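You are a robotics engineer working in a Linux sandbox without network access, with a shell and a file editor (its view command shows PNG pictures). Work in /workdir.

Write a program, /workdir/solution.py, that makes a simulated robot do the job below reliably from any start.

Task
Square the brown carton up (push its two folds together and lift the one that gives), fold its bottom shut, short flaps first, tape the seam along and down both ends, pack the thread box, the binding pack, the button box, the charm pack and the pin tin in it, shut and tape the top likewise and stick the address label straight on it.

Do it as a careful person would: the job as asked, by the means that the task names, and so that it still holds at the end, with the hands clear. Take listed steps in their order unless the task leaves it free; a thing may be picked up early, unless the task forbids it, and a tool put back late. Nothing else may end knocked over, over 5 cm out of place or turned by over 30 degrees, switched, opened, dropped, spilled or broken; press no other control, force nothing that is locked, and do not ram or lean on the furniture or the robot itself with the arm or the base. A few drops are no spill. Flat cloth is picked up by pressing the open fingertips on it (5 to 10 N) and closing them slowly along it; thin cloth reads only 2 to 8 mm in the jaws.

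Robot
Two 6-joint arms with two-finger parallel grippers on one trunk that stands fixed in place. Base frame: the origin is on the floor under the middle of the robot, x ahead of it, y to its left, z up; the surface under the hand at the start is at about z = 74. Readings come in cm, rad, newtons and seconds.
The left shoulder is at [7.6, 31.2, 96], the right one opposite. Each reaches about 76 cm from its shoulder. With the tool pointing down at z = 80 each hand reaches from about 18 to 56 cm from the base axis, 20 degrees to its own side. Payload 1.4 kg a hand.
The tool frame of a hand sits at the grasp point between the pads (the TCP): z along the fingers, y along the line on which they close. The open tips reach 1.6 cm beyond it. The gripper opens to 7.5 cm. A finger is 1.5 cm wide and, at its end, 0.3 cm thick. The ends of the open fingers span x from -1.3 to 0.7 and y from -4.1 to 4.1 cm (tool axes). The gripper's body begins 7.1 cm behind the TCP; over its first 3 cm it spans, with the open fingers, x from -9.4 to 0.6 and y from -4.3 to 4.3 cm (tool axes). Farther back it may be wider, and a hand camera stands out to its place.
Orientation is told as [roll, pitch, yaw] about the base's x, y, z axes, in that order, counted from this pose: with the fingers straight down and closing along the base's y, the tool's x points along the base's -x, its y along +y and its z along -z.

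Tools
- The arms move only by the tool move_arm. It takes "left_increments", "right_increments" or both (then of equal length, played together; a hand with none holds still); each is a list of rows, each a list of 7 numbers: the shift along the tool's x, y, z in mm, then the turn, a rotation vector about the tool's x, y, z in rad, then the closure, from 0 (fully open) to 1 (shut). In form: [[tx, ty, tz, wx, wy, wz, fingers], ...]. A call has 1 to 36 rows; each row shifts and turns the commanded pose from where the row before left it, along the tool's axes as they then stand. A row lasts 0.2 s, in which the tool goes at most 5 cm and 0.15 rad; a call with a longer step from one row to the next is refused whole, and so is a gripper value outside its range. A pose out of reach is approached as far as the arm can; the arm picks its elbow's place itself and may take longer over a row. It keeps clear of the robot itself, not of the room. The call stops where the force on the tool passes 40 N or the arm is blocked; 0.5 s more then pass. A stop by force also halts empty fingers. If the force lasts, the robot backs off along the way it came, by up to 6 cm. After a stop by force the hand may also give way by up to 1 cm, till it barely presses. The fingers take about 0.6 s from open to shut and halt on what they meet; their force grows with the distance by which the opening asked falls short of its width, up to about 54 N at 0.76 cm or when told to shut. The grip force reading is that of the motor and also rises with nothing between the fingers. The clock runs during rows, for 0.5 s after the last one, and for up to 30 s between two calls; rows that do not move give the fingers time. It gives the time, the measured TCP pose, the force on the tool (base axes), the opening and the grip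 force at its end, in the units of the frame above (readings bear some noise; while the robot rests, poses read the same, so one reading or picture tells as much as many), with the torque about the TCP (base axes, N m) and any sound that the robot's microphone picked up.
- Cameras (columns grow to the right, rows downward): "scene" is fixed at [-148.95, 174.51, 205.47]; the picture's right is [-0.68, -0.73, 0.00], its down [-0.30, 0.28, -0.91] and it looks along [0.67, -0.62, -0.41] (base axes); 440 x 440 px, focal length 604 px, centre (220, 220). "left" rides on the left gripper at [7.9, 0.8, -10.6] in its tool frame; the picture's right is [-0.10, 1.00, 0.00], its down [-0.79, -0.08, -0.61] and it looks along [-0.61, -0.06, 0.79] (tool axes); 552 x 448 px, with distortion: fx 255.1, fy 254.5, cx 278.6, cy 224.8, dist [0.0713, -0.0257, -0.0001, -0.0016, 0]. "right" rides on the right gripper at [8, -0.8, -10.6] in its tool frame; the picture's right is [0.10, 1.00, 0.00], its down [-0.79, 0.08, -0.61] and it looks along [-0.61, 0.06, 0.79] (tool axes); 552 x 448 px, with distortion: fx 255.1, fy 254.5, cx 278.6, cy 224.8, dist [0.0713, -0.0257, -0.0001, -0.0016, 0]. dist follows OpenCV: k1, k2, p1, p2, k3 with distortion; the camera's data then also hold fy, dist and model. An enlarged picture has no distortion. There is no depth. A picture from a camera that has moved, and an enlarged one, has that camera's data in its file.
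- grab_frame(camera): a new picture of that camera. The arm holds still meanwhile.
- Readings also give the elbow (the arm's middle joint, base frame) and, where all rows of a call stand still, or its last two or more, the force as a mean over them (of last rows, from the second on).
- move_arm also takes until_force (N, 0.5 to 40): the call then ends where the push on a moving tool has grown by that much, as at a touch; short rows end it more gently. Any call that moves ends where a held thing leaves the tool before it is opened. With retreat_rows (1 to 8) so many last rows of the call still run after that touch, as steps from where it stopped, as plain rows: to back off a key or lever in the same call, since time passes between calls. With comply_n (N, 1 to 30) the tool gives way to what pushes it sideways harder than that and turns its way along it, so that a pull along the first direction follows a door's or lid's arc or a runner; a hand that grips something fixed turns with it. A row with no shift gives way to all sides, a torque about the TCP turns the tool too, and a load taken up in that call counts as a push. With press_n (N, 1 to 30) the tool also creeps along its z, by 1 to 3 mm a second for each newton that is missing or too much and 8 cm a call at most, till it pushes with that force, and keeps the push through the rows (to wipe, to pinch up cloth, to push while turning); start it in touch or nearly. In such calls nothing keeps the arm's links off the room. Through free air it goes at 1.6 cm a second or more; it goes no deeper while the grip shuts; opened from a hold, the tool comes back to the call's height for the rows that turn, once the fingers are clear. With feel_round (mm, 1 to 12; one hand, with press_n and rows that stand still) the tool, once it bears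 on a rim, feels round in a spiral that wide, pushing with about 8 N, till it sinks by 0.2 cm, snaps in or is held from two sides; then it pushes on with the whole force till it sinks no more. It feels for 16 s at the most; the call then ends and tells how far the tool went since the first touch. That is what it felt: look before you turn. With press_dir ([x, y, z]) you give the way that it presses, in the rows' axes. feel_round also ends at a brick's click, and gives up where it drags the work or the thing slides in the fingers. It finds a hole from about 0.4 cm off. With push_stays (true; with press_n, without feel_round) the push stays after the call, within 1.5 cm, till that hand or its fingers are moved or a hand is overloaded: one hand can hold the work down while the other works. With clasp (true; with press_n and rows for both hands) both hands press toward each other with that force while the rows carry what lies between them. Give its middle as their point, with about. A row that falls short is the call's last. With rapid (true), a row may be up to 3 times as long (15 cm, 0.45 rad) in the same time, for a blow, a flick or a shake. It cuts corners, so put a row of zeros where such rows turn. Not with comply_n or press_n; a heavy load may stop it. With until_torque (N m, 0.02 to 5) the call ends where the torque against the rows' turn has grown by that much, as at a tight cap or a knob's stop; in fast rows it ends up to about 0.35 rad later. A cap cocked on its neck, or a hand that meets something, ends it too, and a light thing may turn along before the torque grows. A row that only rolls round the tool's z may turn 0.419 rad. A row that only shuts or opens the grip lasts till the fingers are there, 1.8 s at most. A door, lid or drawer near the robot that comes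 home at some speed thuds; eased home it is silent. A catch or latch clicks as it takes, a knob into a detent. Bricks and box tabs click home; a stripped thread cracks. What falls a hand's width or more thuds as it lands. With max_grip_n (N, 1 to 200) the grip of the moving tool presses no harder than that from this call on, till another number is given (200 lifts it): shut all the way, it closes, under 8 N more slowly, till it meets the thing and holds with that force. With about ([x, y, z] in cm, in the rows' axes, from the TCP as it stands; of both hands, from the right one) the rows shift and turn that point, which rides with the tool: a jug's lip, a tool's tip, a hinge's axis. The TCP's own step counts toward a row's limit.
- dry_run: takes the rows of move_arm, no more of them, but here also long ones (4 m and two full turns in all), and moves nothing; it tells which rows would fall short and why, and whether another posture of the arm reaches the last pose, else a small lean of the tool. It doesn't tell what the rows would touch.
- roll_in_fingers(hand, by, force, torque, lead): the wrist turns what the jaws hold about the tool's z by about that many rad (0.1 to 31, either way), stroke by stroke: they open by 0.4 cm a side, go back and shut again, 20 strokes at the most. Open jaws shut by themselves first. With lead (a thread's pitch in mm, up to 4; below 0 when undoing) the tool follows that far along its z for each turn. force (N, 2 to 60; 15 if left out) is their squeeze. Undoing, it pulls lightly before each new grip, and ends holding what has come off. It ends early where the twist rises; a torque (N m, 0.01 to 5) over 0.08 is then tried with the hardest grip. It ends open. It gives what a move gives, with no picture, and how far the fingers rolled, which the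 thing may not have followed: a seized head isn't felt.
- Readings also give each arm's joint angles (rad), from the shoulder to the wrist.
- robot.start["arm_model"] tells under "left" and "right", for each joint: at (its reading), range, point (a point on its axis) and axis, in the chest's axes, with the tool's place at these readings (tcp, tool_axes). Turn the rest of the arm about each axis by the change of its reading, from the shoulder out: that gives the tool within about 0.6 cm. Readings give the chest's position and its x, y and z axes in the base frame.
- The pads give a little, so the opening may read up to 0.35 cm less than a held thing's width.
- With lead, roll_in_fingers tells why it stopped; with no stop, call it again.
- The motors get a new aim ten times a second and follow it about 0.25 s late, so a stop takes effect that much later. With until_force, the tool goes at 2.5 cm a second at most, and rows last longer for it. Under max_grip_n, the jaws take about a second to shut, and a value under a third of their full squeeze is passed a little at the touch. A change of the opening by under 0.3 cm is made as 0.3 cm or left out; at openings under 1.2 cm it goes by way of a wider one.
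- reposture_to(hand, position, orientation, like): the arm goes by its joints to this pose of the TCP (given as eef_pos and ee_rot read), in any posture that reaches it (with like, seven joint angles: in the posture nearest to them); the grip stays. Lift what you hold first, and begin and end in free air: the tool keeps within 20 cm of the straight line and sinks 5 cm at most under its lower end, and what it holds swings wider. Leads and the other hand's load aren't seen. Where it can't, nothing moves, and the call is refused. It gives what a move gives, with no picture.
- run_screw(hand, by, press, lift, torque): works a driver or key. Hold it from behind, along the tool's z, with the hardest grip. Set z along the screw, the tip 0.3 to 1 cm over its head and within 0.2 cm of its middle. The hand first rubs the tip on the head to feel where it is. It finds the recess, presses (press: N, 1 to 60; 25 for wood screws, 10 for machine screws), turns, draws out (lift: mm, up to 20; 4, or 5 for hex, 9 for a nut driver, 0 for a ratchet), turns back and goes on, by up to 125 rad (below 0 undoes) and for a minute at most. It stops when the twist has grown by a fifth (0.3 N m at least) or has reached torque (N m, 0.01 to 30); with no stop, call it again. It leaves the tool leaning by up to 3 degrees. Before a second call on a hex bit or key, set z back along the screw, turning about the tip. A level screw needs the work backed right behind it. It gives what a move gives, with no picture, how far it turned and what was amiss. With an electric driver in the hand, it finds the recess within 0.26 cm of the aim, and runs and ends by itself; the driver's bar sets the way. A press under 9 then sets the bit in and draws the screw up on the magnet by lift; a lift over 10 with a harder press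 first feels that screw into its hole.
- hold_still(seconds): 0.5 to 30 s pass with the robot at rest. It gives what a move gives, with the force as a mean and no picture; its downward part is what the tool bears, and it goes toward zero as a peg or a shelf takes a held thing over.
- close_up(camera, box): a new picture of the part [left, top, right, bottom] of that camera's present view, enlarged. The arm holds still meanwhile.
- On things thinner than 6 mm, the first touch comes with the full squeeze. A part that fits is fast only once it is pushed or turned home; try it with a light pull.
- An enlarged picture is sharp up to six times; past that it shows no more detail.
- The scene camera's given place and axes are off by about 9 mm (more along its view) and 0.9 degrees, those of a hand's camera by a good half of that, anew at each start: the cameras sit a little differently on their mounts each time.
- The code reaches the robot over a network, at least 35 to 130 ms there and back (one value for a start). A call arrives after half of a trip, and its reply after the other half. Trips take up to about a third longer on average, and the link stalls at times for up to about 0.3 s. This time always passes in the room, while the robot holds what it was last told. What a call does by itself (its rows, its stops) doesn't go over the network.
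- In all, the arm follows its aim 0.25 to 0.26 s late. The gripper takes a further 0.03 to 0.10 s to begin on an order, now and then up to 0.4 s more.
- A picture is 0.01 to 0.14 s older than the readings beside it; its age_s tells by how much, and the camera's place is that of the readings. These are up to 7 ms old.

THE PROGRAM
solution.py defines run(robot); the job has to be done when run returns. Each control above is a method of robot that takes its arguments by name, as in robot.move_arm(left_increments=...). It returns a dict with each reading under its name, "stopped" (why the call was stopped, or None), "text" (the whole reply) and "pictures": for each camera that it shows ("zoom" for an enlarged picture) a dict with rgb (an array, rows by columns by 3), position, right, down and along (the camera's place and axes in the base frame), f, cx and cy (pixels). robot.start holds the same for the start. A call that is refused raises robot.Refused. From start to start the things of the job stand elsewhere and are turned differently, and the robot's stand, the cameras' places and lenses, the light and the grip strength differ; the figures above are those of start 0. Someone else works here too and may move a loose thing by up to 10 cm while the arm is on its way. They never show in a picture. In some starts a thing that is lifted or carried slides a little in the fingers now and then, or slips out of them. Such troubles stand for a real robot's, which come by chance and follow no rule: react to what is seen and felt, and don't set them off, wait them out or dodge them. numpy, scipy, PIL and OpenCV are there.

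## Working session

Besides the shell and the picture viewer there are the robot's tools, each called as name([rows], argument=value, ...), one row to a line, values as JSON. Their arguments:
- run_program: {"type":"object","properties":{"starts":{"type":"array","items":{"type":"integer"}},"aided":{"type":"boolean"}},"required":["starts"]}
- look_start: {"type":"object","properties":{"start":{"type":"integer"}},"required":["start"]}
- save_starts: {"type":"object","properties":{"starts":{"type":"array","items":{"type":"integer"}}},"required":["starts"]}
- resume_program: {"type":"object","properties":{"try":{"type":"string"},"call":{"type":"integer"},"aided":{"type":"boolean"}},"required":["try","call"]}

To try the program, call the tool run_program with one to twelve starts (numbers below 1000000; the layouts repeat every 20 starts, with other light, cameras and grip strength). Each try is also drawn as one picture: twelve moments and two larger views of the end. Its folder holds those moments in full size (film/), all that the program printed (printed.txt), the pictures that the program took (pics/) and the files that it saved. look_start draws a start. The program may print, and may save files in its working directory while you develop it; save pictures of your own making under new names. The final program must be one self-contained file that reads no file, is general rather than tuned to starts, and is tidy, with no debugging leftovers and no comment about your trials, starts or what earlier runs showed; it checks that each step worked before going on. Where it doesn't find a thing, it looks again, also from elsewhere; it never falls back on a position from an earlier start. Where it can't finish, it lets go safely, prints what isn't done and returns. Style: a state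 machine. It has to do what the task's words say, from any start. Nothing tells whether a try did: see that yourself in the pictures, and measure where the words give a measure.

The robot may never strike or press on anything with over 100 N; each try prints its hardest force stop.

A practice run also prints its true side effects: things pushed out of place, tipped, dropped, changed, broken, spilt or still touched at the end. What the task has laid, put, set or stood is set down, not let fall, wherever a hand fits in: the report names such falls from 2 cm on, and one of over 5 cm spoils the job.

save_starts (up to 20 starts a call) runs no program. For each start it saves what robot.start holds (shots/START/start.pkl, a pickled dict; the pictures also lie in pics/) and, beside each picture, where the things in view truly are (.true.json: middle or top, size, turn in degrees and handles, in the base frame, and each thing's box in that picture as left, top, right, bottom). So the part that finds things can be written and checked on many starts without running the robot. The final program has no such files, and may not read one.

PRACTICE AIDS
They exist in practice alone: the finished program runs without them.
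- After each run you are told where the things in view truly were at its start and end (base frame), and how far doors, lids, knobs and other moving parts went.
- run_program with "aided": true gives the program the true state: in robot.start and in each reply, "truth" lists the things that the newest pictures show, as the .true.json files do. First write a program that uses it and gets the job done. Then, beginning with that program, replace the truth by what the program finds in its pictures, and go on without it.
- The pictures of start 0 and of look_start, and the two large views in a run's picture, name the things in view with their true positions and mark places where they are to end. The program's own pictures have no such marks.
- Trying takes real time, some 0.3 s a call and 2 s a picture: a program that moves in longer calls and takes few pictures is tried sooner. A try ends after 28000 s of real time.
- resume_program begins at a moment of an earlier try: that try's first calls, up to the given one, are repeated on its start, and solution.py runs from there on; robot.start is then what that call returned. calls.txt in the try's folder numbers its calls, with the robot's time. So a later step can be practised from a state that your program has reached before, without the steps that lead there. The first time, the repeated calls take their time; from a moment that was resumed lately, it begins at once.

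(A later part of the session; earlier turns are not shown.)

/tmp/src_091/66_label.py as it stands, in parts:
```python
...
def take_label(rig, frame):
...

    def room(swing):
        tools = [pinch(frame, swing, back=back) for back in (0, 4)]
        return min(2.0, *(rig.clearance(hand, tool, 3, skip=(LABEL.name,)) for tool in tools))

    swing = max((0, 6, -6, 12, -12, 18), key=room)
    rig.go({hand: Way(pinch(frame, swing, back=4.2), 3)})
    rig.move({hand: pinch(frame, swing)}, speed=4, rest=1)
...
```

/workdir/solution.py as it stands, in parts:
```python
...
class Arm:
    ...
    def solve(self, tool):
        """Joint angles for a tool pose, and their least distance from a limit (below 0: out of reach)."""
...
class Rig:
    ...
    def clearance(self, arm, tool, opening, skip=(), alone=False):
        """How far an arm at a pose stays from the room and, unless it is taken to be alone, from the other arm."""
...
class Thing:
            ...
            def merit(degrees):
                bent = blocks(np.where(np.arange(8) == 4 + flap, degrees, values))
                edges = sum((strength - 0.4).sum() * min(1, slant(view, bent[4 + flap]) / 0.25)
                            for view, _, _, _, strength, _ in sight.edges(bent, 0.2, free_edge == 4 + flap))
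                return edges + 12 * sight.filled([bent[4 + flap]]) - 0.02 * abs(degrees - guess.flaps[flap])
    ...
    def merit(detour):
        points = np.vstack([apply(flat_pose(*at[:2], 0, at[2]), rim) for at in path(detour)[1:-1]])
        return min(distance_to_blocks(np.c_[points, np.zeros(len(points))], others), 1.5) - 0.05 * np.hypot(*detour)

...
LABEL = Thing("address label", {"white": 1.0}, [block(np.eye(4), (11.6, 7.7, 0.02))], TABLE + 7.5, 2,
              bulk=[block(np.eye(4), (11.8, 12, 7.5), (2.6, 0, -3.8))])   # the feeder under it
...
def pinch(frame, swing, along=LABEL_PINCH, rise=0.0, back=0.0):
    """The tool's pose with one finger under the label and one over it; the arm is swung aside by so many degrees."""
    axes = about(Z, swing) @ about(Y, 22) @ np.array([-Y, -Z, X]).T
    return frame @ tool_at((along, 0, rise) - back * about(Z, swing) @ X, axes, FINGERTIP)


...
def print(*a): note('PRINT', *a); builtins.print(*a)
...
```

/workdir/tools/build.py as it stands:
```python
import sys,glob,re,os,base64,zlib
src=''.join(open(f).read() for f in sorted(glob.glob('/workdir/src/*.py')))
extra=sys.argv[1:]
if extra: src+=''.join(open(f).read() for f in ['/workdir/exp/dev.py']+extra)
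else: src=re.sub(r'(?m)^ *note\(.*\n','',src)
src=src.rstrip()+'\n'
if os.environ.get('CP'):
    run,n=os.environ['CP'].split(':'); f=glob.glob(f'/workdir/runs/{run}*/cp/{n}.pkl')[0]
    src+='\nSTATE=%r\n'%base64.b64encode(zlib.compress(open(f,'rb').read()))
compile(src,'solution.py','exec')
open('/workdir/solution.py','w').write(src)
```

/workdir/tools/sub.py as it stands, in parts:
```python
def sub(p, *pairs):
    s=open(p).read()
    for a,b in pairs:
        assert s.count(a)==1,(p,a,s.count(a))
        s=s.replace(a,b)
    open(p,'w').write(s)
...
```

```bash
cd /workdir && cat src/40_rig.py; for n in 103 111 128; do echo == $n; tail -8 /tmp/rand/$n.txt; grep -n "label" /tmp/rand/$n.log | tail -8; done
```

```text
# ---------------------------------------------------------------- moving

class Way:
    """A waypoint: tool pose, opening of the jaws (None: as it is), and the push of the tool's working point."""

    def __init__(self, tool, opening=None, push=(0, 0, 0), point=FINGERTIP):
        self.tool, self.opening, self.push, self.point = tool, opening, np.asarray(push, float), point


def heard(reply):
    """The sounds that the microphone picked up during a call."""
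    return set(re.findall(r"\w+", " ".join(re.findall(r"heard:(.*)", reply["text"]))))


def rest_pose(arm):
    return pose((30, 48 * arm.side, 98), hand_axes(0, 10, 0))


class Rig:
    """Both arms and the cameras, in true coordinates."""

    def __init__(self, robot):
        self.robot = robot
        self.left, self.right = self.arms = Arm("left", robot.start), Arm("right", robot.start)
        self.calibration = Calibration(self.arms)
        self.things = {}               # the blocks that cover each thing on the table
        self.random = np.random.default_rng(0)

    def call(self, control, **arguments):
        try:
            reply = getattr(self.robot, control)(**arguments)
        except self.robot.Refused as refusal:
            raise Trouble("the robot refused: %s" % refusal) from None
        for arm in self.arms:
            arm.take(reply)
        return reply

    def rows(self, arm, ways, counts):
        """The rows that lead an arm through its waypoints, and the state after each."""
        rows, states = [], []
        command, goal, push, closure = arm.command, arm.goal, arm.push, arm.closure
        for way, count in zip(ways, counts):
            target = closure if way.opening is None else float(np.clip(1 - way.opening / JAW, 0, 1))
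            for share in np.arange(1, count + 1) / count:
                tool, pushing = between(goal, way.tool, share, way.point), mix(push, way.push, share)
                aimed = arm.aim(tool, pushing, way.point)
                distance, angle = gap(command, aimed)
                if distance > 4.9 or angle > 0.148:
                    aimed = between(command, aimed, min(4.9 / (distance + 1e-9), 0.148 / (angle + 1e-9)))
                step = inverse(command) @ aimed
                fingers = closure + share * (target - closure)
                rows.append([float(v) for v in (*step[:3, 3] * 10, *turn_vector(step[:3, :3]), fingers)])
                command = aimed
                states.append((command, tool, pushing, fingers))
            goal, push, closure = way.tool, way.push, target
        return rows, states

    def move(self, paths, speed=15.0, spin=35.0, rest=0, **options):
        """Leads the arms through their waypoints together, at so many cm and degrees a second."""
        paths = {arm: [w if isinstance(w, Way) else Way(w) for w in (p if isinstance(p, list) else [p])]
                 for arm, p in paths.items()}
        length = max(len(ways) for ways in paths.values())
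        counts = np.ones(length, int)
        for arm, ways in paths.items():
            ways += [ways[-1]] * (length - len(ways) + rest)
            goal, aimed = arm.goal, arm.command
            for index, way in enumerate(ways[:length]):
                following = arm.aim(way.tool, way.push, way.point)
                distance, angle = np.maximum(gap(goal, way.tool), gap(aimed, following))
                needed = max(distance / speed, np.degrees(angle) / spin) / 0.2
                counts[index] = max(counts[index], int(np.ceil(needed - 0.05)))
                goal, aimed = way.tool, following
        counts = [*counts, *[1] * rest]
        plans = {arm: self.rows(arm, ways, counts) for arm, ways in paths.items()}
        total = sum(counts)
        for first in range(0, total, 36):
            last = min(first + 36, total)
            rows = {arm.name + "_increments": plan[0][first:last] for arm, plan in plans.items()}
            reply = self.call("move_arm", **rows, **options)
            for arm, plan in plans.items():
                arm.command, arm.goal, arm.push, arm.closure = plan[1][last - 1]
                arm.point = paths[arm][-1].point
            short = max(map(float, re.findall(r"short by ([\d.]+) cm", reply["text"])), default=None)
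            for arm in plans if reply["stopped"] or short is not None else []:
                arm.sure = False
            if reply["stopped"] or (short or 0) > 1:
                for arm in plans:
                    arm.command, arm.goal, arm.push = arm.read, arm.now(), np.zeros(3)
                raise Trouble("an arm was stopped: " + (reply["stopped"] or "out of reach"))
        return reply

    def insist(self, steps, most=6.0, within=0.4, tries=2, level=False, **options):
        """Leads the arms through steps and pushes harder, by so many newtons at most, where they fall behind."""
        extra = {arm: np.zeros(3) for arm in self.arms}
        counted = np.array([1, 1, 0 if level else 1])
        for step in steps:
            for _ in range(tries):
                self.move({arm: Way(way.tool, way.opening, way.push + extra[arm], way.point)
                           for arm, way in step.items()}, **options)
                for arm in step:
                    more = extra[arm] + 0.8 * arm.effort(arm.miss() * counted) * counted
                    extra[arm] = more / max(1, np.linalg.norm(more) / most)
                if max(np.linalg.norm(arm.miss() * counted) for arm in step) < within:
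                    break

    def other(self, arm):
        return self.right if arm is self.left else self.left

    def clearance(self, arm, tool, opening, skip=(), alone=False):
        """How far an arm at a pose stays from the room and, unless it is taken to be alone, from the other arm."""
        spheres = body(arm, tool, opening)
        if spheres is None:
            return -10.0
        blocks = FURNITURE + [b for name, blocks in self.things.items() if name not in skip for b in blocks]
        least = distance_to_blocks(spheres, blocks)
        other = self.other(arm)
        others = None if alone else body(other, other.eased(other.goal, other.point), JAW * (1 - other.closure))
        return least if others is None else min(least, distance_between(spheres, others) - 1.0)

    def route(self, arm, goal, opening, margin=2.0):
        """Tool poses that lead an arm round everything to a goal, or None."""
        if self.clearance(arm, goal, opening) < -1.0:
            return None
        ends = [arm.goal, goal]
        start, end = (arm.within(arm.solve(tool)[0], 0.03) for tool in ends)
        rooms = [self.clearance(arm, tool, opening) for tool in ends]

        def leg(a, b, wanted=margin):
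            """The joint angles on the straight way from a to b, if it is free."""
            count = 1 + int(max(np.abs(b - a) * (20, 20, 18, 11, 9, 7)))
            for index in self.random.permutation(count):
                tool = arm.chain(mix(a, b, (index + 1) / count))[0]
                near = [max(room, -1.0) - 0.4 + 0.15 * gap(tool, at)[0] for room, at in zip(rooms, ends)]
                if self.clearance(arm, tool, opening) < min(wanted, *near):
                    return None
            return [mix(a, b, (index + 1) / count) for index in range(count)]

        def lifted(tool, spread):
            offset = self.random.normal(size=3) * spread + Z * self.random.uniform(0, 3 * spread)
            angles = arm.solve(shifted(tool, offset - tool[:3, 2] * self.random.uniform(0, 2 * spread)))[0]
            return arm.within(angles, 0.1)

        def poses(path):
            return [arm.chain(angles)[0] for angles in path] + [goal]

        def tightened(path):
            """What is carried goes no higher and farther than it has to."""
            for _ in range(60 if arm.holding else 0):
                first, last = np.sort(self.random.choice(len(path), 2, replace=False))
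                path[first + 1:last + 1] = leg(path[first], path[last], margin + 1) or path[first + 1:last + 1]
            return path

        direct = leg(start, end)
        if direct is not None:
            return poses(direct[:-1])
        trees = [[(start, [])], [(end, [])]]
        for attempt in range(240):
            tree, facing = trees[attempt % 2], trees[1 - attempt % 2]
            origin, way = tree[self.random.integers(len(tree)) if attempt % 4 > 1 else 0]
            via = lifted(arm.chain(origin)[0], 2.0 + attempt / 40)
            if attempt > 20 and attempt % 3 == 0:
                via = via + self.random.uniform(0, 0.6) * (arm.home_angles * (0, 1, 1, 1, 1, 0) - via)
            out = leg(origin, via)
            if out is None:
                continue
            tree.append((via, way + out))
            for meeting, rest in sorted(facing, key=lambda node: np.abs(node[0] - via).max())[:3]:
                across = leg(via, meeting)
                if across is not None:
                    path = way + out + across[:-1] + rest[::-1]
                    return poses(tightened([start, *(path[::-1] if attempt % 2 else path), end])[1:-1])
        return None

    def travel(self, arm, way, speed):
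        """Takes one arm through free air to a waypoint, if there is a way."""
        opening = JAW * (1 - arm.closure)
        arm.goal = arm.eased(arm.goal, arm.point)
        if way.opening is not None and way.opening < opening - 0.3:
            self.move({arm: Way(arm.goal, way.opening)}, rest=1)
            opening = way.opening
        tools = self.route(arm, arm.eased(way.tool, way.point), arm.opening if len(arm.cargo) else opening)
        if tools is not None:
            self.move({arm: [Way(tool) for tool in tools[:-1]] + [Way(way.tool, None, way.push, way.point)]},
                      speed=speed, spin=42)
            if way.opening is not None and way.opening > opening + 0.3:
                self.move({arm: way}, rest=1)
            if not arm.sure:
                self.renew_command(arm)
        return tools is not None

    def renew_command(self, arm):
        """After a stop it is not known exactly where an arm is told to be, so it is told anew."""
        orientation = Rotation.from_matrix(arm.command[:3, :3] @ DOWN).as_euler("xyz")
        self.call("reposture_to", hand=arm.name, position=arm.command[:3, 3].tolist(), orientation=orientation.tolist(),
                  like=np.insert(arm.angles, 2, 0).tolist())
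        arm.sure = True

    def back_off(self, arm):
        """Ends a hand's push, and its pinch unless it carries a thing, and draws it back and up as far as it can."""
        arm.goal, pinching = arm.now(), arm.holding is None and arm.opening > 0.15
        self.move({arm: Way(arm.goal, max(arm.opening + 1, 3) if pinching else None)}, rest=2)
        for back, up in ((5, 3), (2, 4), (4, 0), (0, 2)):
            tool = shifted(arm.goal @ pose((0, 0, -back)), up * Z)
            if self.clearance(arm, tool, arm.opening) > min(self.clearance(arm, arm.goal, arm.opening), 1):
                self.move({arm: tool}, speed=6)
                break

    def go(self, goals, speed=25.0):
        """Takes the arms to their waypoints one after the other; one that is in the way steps aside."""
        waiting = {arm: way if isinstance(way, Way) else Way(way) for arm, way in goals.items()}
        aside = list(waiting)[1:]
        while waiting:
            done = next((arm for arm, way in waiting.items() if self.travel(arm, way, speed)), None)
            if done is not None:
                del waiting[done]
            elif not aside or not self.travel(aside[0], Way(rest_pose(aside.pop())), speed):
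                raise Trouble("no free way for the %s hand" % next(iter(waiting)).name)

    def grip(self, openings, **options):
        """Sets the jaws and gives them time."""
        ways = {arm: Way(arm.goal, opening, arm.push, arm.point) for arm, opening in openings.items()}
        return self.move(ways, rest=3, **options)

    def seize(self, arm, thing, force):
        """Shuts the jaws on a thing."""
        self.grip({arm: 0}, max_grip_n=force)
        note(thing.name, arm.opening)
        if abs(arm.opening - thing.width) > 0.5:
            raise Trouble("the hand missed the " + thing.name)
        del self.things[thing.name]

    def lift(self, arm):
        """Lifts what a hand has gripped, and makes sure that it has come along."""
        self.move({arm: shifted(arm.goal, 5.5 * Z)}, speed=7)
        if arm.has_lost():
            raise Trouble("the %s has slipped out" % arm.holding.name)

    def set_down(self, arm, frame):
        """Lays what a hand holds at a place, lets go and draws back; what has drooped turns level on its far end."""
        tool = frame @ arm.gripped
        end = max(apply(arm.grip, arm.cargo[:, :3]), key=lambda at: np.linalg.norm(at - arm.grip[:3, 3]) - 0.2 * at[2])
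        offsets = [apply(frame, end) - apply(tool @ inverse(between(arm.grip, arm.gripped, share, PAD)), end)
                   for share in (0, 0.3, 0.65)]
        arc = [shifted(tool, offset) for offset in offsets if offset[2] > 1] + [shifted(tool, 0.1 * Z)]
        above = shifted(arc[0], 4 * Z), shifted(arc[0], 9 * Z)
        self.go({arm: max(above, key=lambda at: min(self.clearance(arm, at, arm.opening, alone=True), 0))}, speed=18)
        self.move({arm: arc}, speed=4)
        arm.hold(None)
        self.move({arm: tool})
        self.grip({arm: min(arm.opening + 2.3, JAW)})
        self.move({arm: tool @ pose((0, 0, -6))})

    def wait(self, seconds):
        self.call("hold_still", seconds=seconds)

    def look(self, arm):
        view = View(self.robot.grab_frame(camera=arm.name)["pictures"][arm.name])
        self.calibration.place(arm, view)
        return view

== 103
Trouble in stick_label: no free way for the right hand.
Trouble in stick_label: no free way for the right hand.
Trouble in stick_label: no free way for the right hand.
Trouble in stick_label: no free way for the right hand.
Trouble in stick_label: no free way for the right hand.
Trouble in stick_label: no free way for the right hand.
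Not done: stick the label on.
dry ok, t=1203
196:492 STATE 4 0 stick_label 4
198:495 PRINT Trouble in stick_label: no free way for the right hand.
201:504 STATE 4 0 stick_label 5
203:507 PRINT Trouble in stick_label: no free way for the right hand.
206:516 STATE 4 0 stick_label 6
208:519 PRINT Trouble in stick_label: no free way for the right hand.
211:528 STATE 4 0 stick_label 7
213:546 PRINT Not done: stick the label on.
== 111
Trouble in stick_label: no free way for the right hand.
Trouble in stick_label: no free way for the right hand.
Trouble in stick_label: no free way for the right hand.
Trouble in stick_label: no free way for the right hand.
Trouble in stick_label: no free way for the right hand.
Trouble in stick_label: no free way for the right hand.
Not done: stick the label on.
dry ok, t=1198
196:492 STATE 4 0 stick_label 4
198:495 PRINT Trouble in stick_label: no free way for the right hand.
201:504 STATE 4 0 stick_label 5
203:507 PRINT Trouble in stick_label: no free way for the right hand.
206:516 STATE 4 0 stick_label 6
208:519 PRINT Trouble in stick_label: no free way for the right hand.
211:528 STATE 4 0 stick_label 7
213:546 PRINT Not done: stick the label on.
== 128
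WARN [('take_good', 1820), ('insist', 739)] {'left order board': 0.3, 'left pin tin': 0.4}
WARN [('travel_dev', 2467), ('travel', 824)] {'right eased6': -6.5, 'right tape gun': 0.4}
WARN [('stick_label', 2345), ('take_label', 1933)] {'right eased6': -5.9, 'right tape gun': 0.5}
WARN [('take_label', 1934), ('grip', 863)] {'right eased6': -2.9}
WARN [('stick_label', 2345), ('take_label', 1935)] {'right eased6': -4.0}
WARN [('press_label', 2569), ('press_label', 1973)] {'left eased6': 0.6}
WARN [('press_label', 1975), ('lift_off', 1261)] {'left eased6': 0.6}
dry ok, t=1189
181:460 STATE 4 0 stick_label 1
182:467 label 0 0.00
183:492 STATE 4 0 check_label 1
```

```bash
cd /workdir && cat > /tmp/probe.py <<'EOF'
_take0 = take_label
def take_label(rig, frame):
    hand = rig.right
    for swing in (-18,-12,-6,0,6,12,18,24,30,36):
        tools = [pinch(frame, swing, back=back) for back in (0, 4)]
        print("SW", swing, [round(float(rig.clearance(hand, t, 3, skip=(LABEL.name,))),1) for t in tools], [round(float(rig.clearance(hand, t, 3)),1) for t in tools], [round(float(hand.solve(t)[1]),2) for t in tools], file=__import__('sys').stderr)
    return _take0(rig, frame)
EOF
cat tools/b.sh; python3 tools/build.py exp/truth.py /tmp/probe.py >/dev/null; cp solution.py /tmp/probe_sol.py; for n in 103 111 128; do echo == $n; RAND=$n WIDE=1.45 SRC=/tmp/probe_sol.py python3 tools/dry.py 2>&1 | grep -E "^SW|LAYOUT" | head -11; done
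```

```text
#!/bin/bash
cd /workdir && python3 tools/build.py "$@" && python3 tools/dry.py > /tmp/dry.txt 2>&1; grep WARN /tmp/dry.txt | cut -c1-200 | tail -${N:-12}; grep -v WARN /tmp/dry.txt | grep -vE '^ +[~^]+$' | grep -E -A1 'in run|^Trouble|Error|dry ok' | cut -c1-220 | tail -5
== 103
LAYOUT [-0.4, 0.2, -35.1, 1.8, 3.3, -17.1, -2.7, 2.2, -35.7, 1.5, 1.9, 13.8]
== 111
LAYOUT [-4.7, -1.5, -2.1, 2.3, -2.5, 11.9, -1.1, 2.8, -33.1, 0.5, 0.4, -9.4]
== 128
LAYOUT [3.9, 2.4, -41.0, -2.0, 3.9, -18.4, -1.5, -3.9, 40.0, 3.8, 0.3, 17.0]
```

```bash
cd /workdir && cat tools/build.py; cat exp/truth.py | head -120; RAND=103 WIDE=1.45 SRC=/tmp/probe_sol.py python3 tools/dry.py 2>&1 | tail -5
```

```text
import sys,glob,re,os,base64,zlib
src=''.join(open(f).read() for f in sorted(glob.glob('/workdir/src/*.py')))
extra=sys.argv[1:]
if extra: src+=''.join(open(f).read() for f in ['/workdir/exp/dev.py']+extra)
else: src=re.sub(r'(?m)^ *note\(.*\n','',src)
src=src.rstrip()+'\n'
if os.environ.get('CP'):
    run,n=os.environ['CP'].split(':'); f=glob.glob(f'/workdir/runs/{run}*/cp/{n}.pkl')[0]
    src+='\nSTATE=%r\n'%base64.b64encode(zlib.compress(open(f,'rb').read()))
compile(src,'solution.py','exec')
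open('/workdir/solution.py','w').write(src)
TRUE = {'tape gun': 'red tape gun'}
DEV['off'] = np.zeros(3)
_fit_carton = fit_carton
def fit_carton(sight, guess, reach, turn_by):
    if DRY: return (guess.but(place=DEV.get('place', guess.place)) if len(sight) > 2 else guess), 1.0
    c, q = _fit_carton(sight, guess, reach, turn_by); t, res = true_carton(seen(sight.views), guess)
    keep('carton', sight.views, guess=guess.__dict__, true=t and t.__dict__, res=res, found=c.__dict__)
    if t and len(sight.views) > 6: DEV['off'] = np.r_[(c.place - t.place)[:2], 0]; note('frame off', DEV['off'])
    note('carton', tell(c), 'q', q, *(('| err', c.place - t.place - DEV['off'], 'sh %.0f' % (c.shear - t.shear), (c.flaps - t.flaps).round(), 'res', res) if t else ()))
    return c, q
if DRY: Sight = lambda views, *a: views
_find = Thing.find
def find(self, views, centre=(0, 0), reach=np.inf, screens=(), ground=0.0):
    name = TRUE.get(self.name, self.name)
    if DRY and self is GUN and os.environ.get('FLIP') and DEV.setdefault('flips', []).append(1) is None and len(DEV['flips']) == 1: return None
    if DRY and self is OVERTURNED_GUN: return flat_pose(*eval(os.environ['FLIP'])[:2], GUN_LEVEL, eval(os.environ['FLIP'])[2])
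    if DRY: return DEV['job'].carton.frame @ LABEL_ON_CARTON if self is LABEL and ground else true_flat(DEV['truth'][name], None, 1, 90 * (self is LABEL)) if len(views) > 2 else DEV['job'].places[self.name]
    global note; keepnote = note; said = []; note = lambda *a: said.extend(a)
    try: f = _find(self, views, centre, reach, screens, ground)
    finally: note = keepnote
    t = seen(views).get(name); e = None if f is None or not t else np.r_[f[:3, 3] - t['centre'] - DEV['off'], wrap(heading(f) - t['yaw'] - 90 * (self is LABEL), 360 / self.turns) * (self.turns < 9)]
    odd = f is None or e is None or np.abs(e / (.35, .35, .2, 2.5)).max() > 1
    if len(views) < 6 and (odd or self in (GUN, LABEL)): keep('find', views, name=self.name, centre=centre, reach=reach, ground=ground)
    if odd or self in (GUN, LABEL): note(*said, 'NONE' if f is None else '', 'err', e, *(('true', t['centre'], t['yaw'], 'tilt', t['tilt']) if odd and t else ()))
    return f
Thing.find = find
_init = Job.__init__
def init(self, robot): _init(self, robot); DEV['job'] = self
Job.__init__ = init
def spy_on(tag, arm, name, own):
    """look and log where a held thing is in the hand"""
    if DRY: return
    v = DEV['rig'].look(arm); t = v.truth.get(name); keep(tag, [v], name=name, own=own)
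    if t: F = arm.now() @ own; note('   held', tag, name, 'off', F[:3, :3].T @ (np.array(t['centre']) + DEV['off'] - F[:3, 3]), 'tilt', t['tilt'], 'yaw', wrap(t['yaw'] - heading(F), 90), arm.opening)
_patch_inside = patch_inside
def patch_inside(v, good, carton):
    job = DEV['job']
    if DRY: return np.zeros((0, 2)) if good is not job.goods[0] or not job.stowed else np.full((100, 2), -2.0 if job.visits[job.key(job.shove)] else -5.0)
    if good is job.goods[0] and not hasattr(v, 'told_of'):
        v.told_of = 1; keep('inside', [v], carton=carton.__dict__, name=good.name); c, res = true_carton(v.truth, carton); K = (c if res < 1 else carton).frame
        note('   inside', *[g.name.split()[0] + fmt(np.r_[apply(inverse(K), t['centre']), wrap(t['yaw'] - heading(K), 180), t['tilt']].round(1)) for g in GOODS for t in [v.truth.get(g.name)] if t and t['centre'][1] < 4], 'moved', K[:3, 3] + DEV['off'] - carton.frame[:3, 3])
    return _patch_inside(v, good, carton)
if DRY: label_shows = lambda view, frame: False
if DRY: tape_shows = lambda views, carton: True
_in_hand = Thing.in_hand
def in_hand(self, view, grip, *guess):
    if DRY:
        DEV['looks'] = DEV.get('looks', 0) + 1
        return np.array(eval(os.environ.get('SLID', '0,0,0,0,0')), float) * (self.name in os.environ.get('WHO', '') and (self is not GUN or len(guess)) and DEV.setdefault('n' + self.name, DEV['looks']) == DEV['looks'])
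    global note; keepnote = note; said = []; note = lambda *a: said.extend(a)
    try: x = _in_hand(self, view, grip, *guess)
    finally: note = keepnote
    if self is not GUN or len(said) > 4:
        t = view.truth.get(self.name); F = view.hand() @ inverse(slid(grip, x)); keep('held', [view], name=self.name)
        note(*said, *(('| err', F[:3, 3] - t['centre'] - DEV['off'], np.degrees(np.arccos(F[2, 2])) - t['tilt']) if t else ()))
    return x
Thing.in_hand = in_hand
_press_label = press_label
def press_label(rig, frame):
    _press_label(rig, frame)
    if DRY: return
    shot('label', frame[:3, 3], 16); t = DEV['truth']['address label']; note('   label', apply(inverse(frame), t['centre'] + DEV['off']), wrap(t['yaw'] + 90 - heading(frame)), t['foot_top_z'])
WARN [('take_good', 1820), ('insist', 739)] {'left order board': 0.3, 'left pin tin': 0.4}
Error: ~~~^^^^^^^^^^^^^^^^^^^^^^^^^^^^^^^^^^^^^^^^^^^^^^^^^^^^^^^^^^^^^^^^^^^^^^^^^^^^^^^^^^^^^^^^^^^^^^^^^^^^^^^^^^^^^^^^^^^^^^^^^^^^^^^^^^^^^^^^^^^^^^^^^^^^^^^^^^^^^^^^^^^^^^^^^^^^^^^^^^^^^^^^^^^^^^^^^^^^^^^^^^^^^^^^^^^^^^^^^^^^^^^^^^^^^^^^^^^
TypeError: print() got an unexpected keyword argument 'file'

dry ok, t=1006
```

```bash
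cd /workdir && cat > /tmp/probe.py <<'EOF'
_take0 = take_label
def take_label(rig, frame):
    hand = rig.right
    import sys
    for swing in (-18,-12,-6,0,6,12,18,24,30,36):
        tools = [pinch(frame, swing, back=back) for back in (0, 4)]
        sys.stderr.write("SW %s %s %s %s\n" % (swing, [round(float(rig.clearance(hand, t, 3, skip=(LABEL.name,))),1) for t in tools], [round(float(rig.clearance(hand, t, 3)),1) for t in tools], [round(float(hand.solve(t)[1]),2) for t in tools]))
    return _take0(rig, frame)
EOF
python3 tools/build.py exp/truth.py /tmp/probe.py >/dev/null; cp solution.py /tmp/probe_sol.py; for n in 103 111 128; do (RAND=$n WIDE=1.45 SRC=/tmp/probe_sol.py python3 tools/dry.py 2>&1 | grep -E "^SW|LAYOUT" | head -11 > /tmp/p$n.txt) & done; wait; cat /tmp/p103.txt /tmp/p111.txt /tmp/p128.txt
```

```text
SW -18 [-1.7, -1.3] [-1.7, -1.3] [0.39, 0.36]
SW -12 [-1.4, -1.1] [-1.4, -1.1] [0.43, 0.39]
SW -6 [-1.2, -1.1] [-1.2, -1.1] [0.5, 0.44]
SW 0 [-1.1, -1.7] [-1.1, -1.7] [0.58, 0.51]
SW 6 [-1.1, -1.1] [-1.1, -1.1] [0.67, 0.6]
SW 12 [-1.7, -1.1] [-1.7, -1.1] [0.73, 0.7]
SW 18 [-0.8, -1.4] [-0.8, -1.4] [0.61, 0.57]
SW 24 [0.1, -0.0] [0.1, -0.0] [0.51, 0.44]
SW 30 [1.0, 1.3] [1.0, 1.3] [0.43, 0.33]
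SW 36 [2.0, 2.7] [1.0, 2.7] [0.37, 0.25]
SW -18 [-1.7, -1.3] [-1.7, -1.3] [0.39, 0.36]
SW -18 [-1.3, -1.5] [-1.3, -1.5] [0.41, 0.38]
SW -12 [-1.7, -1.2] [-1.7, -1.2] [0.46, 0.42]
SW -6 [-1.5, -1.1] [-1.5, -1.1] [0.54, 0.48]
SW 0 [-1.0, -1.6] [-1.0, -1.6] [0.62, 0.56]
SW 6 [-1.1, -1.1] [-1.1, -1.1] [0.72, 0.65]
SW 12 [-1.6, -1.1] [-1.6, -1.1] [0.72, 0.69]
SW 18 [-1.0, -1.4] [-1.0, -1.4] [0.61, 0.55]
SW 24 [-0.0, 0.0] [-0.0, 0.0] [0.52, 0.43]
SW 30 [0.8, 1.3] [0.8, 1.3] [0.45, 0.34]
SW 36 [1.8, 2.7] [1.0, 2.7] [0.4, 0.27]
SW -18 [-1.3, -1.5] [-1.3, -1.5] [0.41, 0.38]
SW -18 [3.6, 1.5] [1.3, 1.5] [0.16, 0.1]
SW -12 [2.8, -10.0] [1.4, -10.0] [0.05, -0.03]
SW -6 [-10.0, -10.0] [-10.0, -10.0] [-0.08, -0.19]
SW 0 [-10.0, -10.0] [-10.0, -10.0] [-0.24, -0.39]
SW 6 [-10.0, -10.0] [-10.0, -10.0] [-0.44, -0.65]
SW 12 [-10.0, -10.0] [-10.0, -10.0] [-0.7, -0.94]
SW 18 [-10.0, -10.0] [-10.0, -10.0] [-1.0, -0.93]
SW 24 [-10.0, -10.0] [-10.0, -10.0] [-0.88, -0.66]
SW 30 [-10.0, -10.0] [-10.0, -10.0] [-0.62, -0.45]
SW 36 [-10.0, -10.0] [-10.0, -10.0] [-0.41, -0.44]
LAYOUT [3.9, 2.4, -41.0, -2.0, 3.9, -18.4, -1.5, -3.9, 40.0, 3.8, 0.3, 17.0]
```

```bash
cd /workdir && ls runs | tail -5; ls runs/092* | head; for d in runs/08[04]* runs/09[02]*; do for f in $(find $d -name log.txt); do echo -n "$(basename $(dirname $f)):$(grep -E '^[0-9]+ label ' $f | awk '{print $3}' | tr '\n' ',') "; done; done; echo
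```

```text
092_start95
092_start96
092_start97
092_start98
092_start99
runs/092_start100:
calls.txt
cp
film
film.png
k
log.txt
pics
printed.txt
s
080_start54:0, 080_start55:0, 080_start56:0, 080_start57:0, 080_start58:0, 080_start59:0, 080_start60:0, 080_start61:0, 080_start62:0, 080_start63:12, 080_start64:0, 080_start65:0, 084_start66:0, 084_start67:0, 084_start68:0, 084_start69:0, 084_start70:0, 084_start71:0, 084_start72:0, 084_start73:0, 084_start74:0, 084_start75:0, 084_start76:0, 084_start77:0, 090_start78:0, 090_start79:0, 090_start80:0, 090_start81:0, 090_start82:0, 090_start83:12, 090_start84:0, 090_start85:0, 090_start86:0, 090_start87:0, 090_start88:0, 090_start89:0, 092_start100:0, 092_start101:0, 092_start90:0, 092_start91:0, 092_start92:0, 092_start93:0, 092_start94:0, 092_start95:0, 092_start96:0, 092_start97:0, 092_start98:0, 092_start99:0, 
```

```bash
cd /workdir && python3 - <<'EOF'
exec(open('tools/sub.py').read())
sub('src/66_label.py',
("""    def room(swing):
        tools = [pinch(frame, swing, back=back) for back in (0, 4)]
        return min(2.0, *(rig.clearance(hand, tool, 3, skip=(LABEL.name,)) for tool in tools))

    swing = max((0, 6, -6, 12, -12, 18), key=room)
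""","""    def merit(swing):
        tools = [pinch(frame, swing, back=back) for back in (0, 4)]
        return min(2.0, *(rig.clearance(hand, tool, 3, skip=(LABEL.name,)) for tool in tools)) - 0.02 * abs(swing)

    swing = max(range(-18, 31, 6), key=merit)
"""))
EOF
tools/b.sh exp/truth.py; cp solution.py /tmp/probe_sol.py; for n in 103 111 128; do (RAND=$n WIDE=1.45 SRC=/tmp/probe_sol.py python3 tools/dry.py 2>&1 | tail -7 > /tmp/p$n.txt) & done; wait; for n in 103 111 128; do cat /tmp/p$n.txt; grep " label " /tmp/dryR$n/log.txt; done
```

```text
WARN [('take_good', 1820), ('insist', 739)] {'left order board': 0.3}
WARN [('take_good', 1820), ('insist', 739)] {'left order board': 0.4}
WARN [('take_good', 1820), ('insist', 739)] {'left order board': 0.3}
WARN [('take_good', 1820), ('insist', 739)] {'left order board': 0.4}
WARN [('take_good', 1820), ('insist', 739)] {'left order board': 0.3}
WARN [('press_label', 2569), ('press_label', 1973)] {'left eased6': 0.6}
WARN [('press_label', 1975), ('lift_off', 1261)] {'left eased6': 0.6}
dry ok, t=1148
WARN [('take_good', 1820), ('insist', 739)] {'left order board': 0.4}
WARN [('take_good', 1820), ('insist', 739)] {'left order board': 0.3}
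WARN [('take_good', 1820), ('insist', 739)] {'left order board': 0.4}
WARN [('take_good', 1820), ('insist', 739)] {'left order board': 0.3, 'left pin tin': 0.4}
WARN [('press_label', 2569), ('press_label', 1973)] {'left eased6': 0.6}
WARN [('press_label', 1975), ('lift_off', 1261)] {'left eased6': 0.6}
dry ok, t=1172
464 label 30 0.00
WARN [('take_good', 1820), ('insist', 739)] {'left order board': 0.4}
WARN [('take_good', 1820), ('insist', 739)] {'left order board': 0.3}
WARN [('take_good', 1820), ('insist', 739)] {'left order board': 0.2, 'left charm pack': 0.5}
WARN [('take_good', 1820), ('insist', 739)] {'left order board': 0.3, 'left pin tin': 0.4}
WARN [('press_label', 2569), ('press_label', 1973)] {'left eased6': 0.6}
WARN [('press_label', 1975), ('lift_off', 1261)] {'left eased6': 0.6}
dry ok, t=1168
464 label 30 0.00
WARN [('take_good', 1820), ('insist', 739)] {'left order board': 0.4}
WARN [('take_good', 1820), ('insist', 739)] {'left order board': 0.3, 'left pin tin': 0.4}
WARN [('stick_label', 2346), ('lay_label', 1964)] {'links-4': -0.1}
WARN [('lay_label', 1965), ('lift_off', 1261)] {'links-4': 0.1}
WARN [('press_label', 2569), ('press_label', 1973)] {'left eased6': 0.6}
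WARN [('press_label', 1975), ('lift_off', 1261)] {'left eased6': 0.6}
dry ok, t=1189
467 label -18 0.00
```

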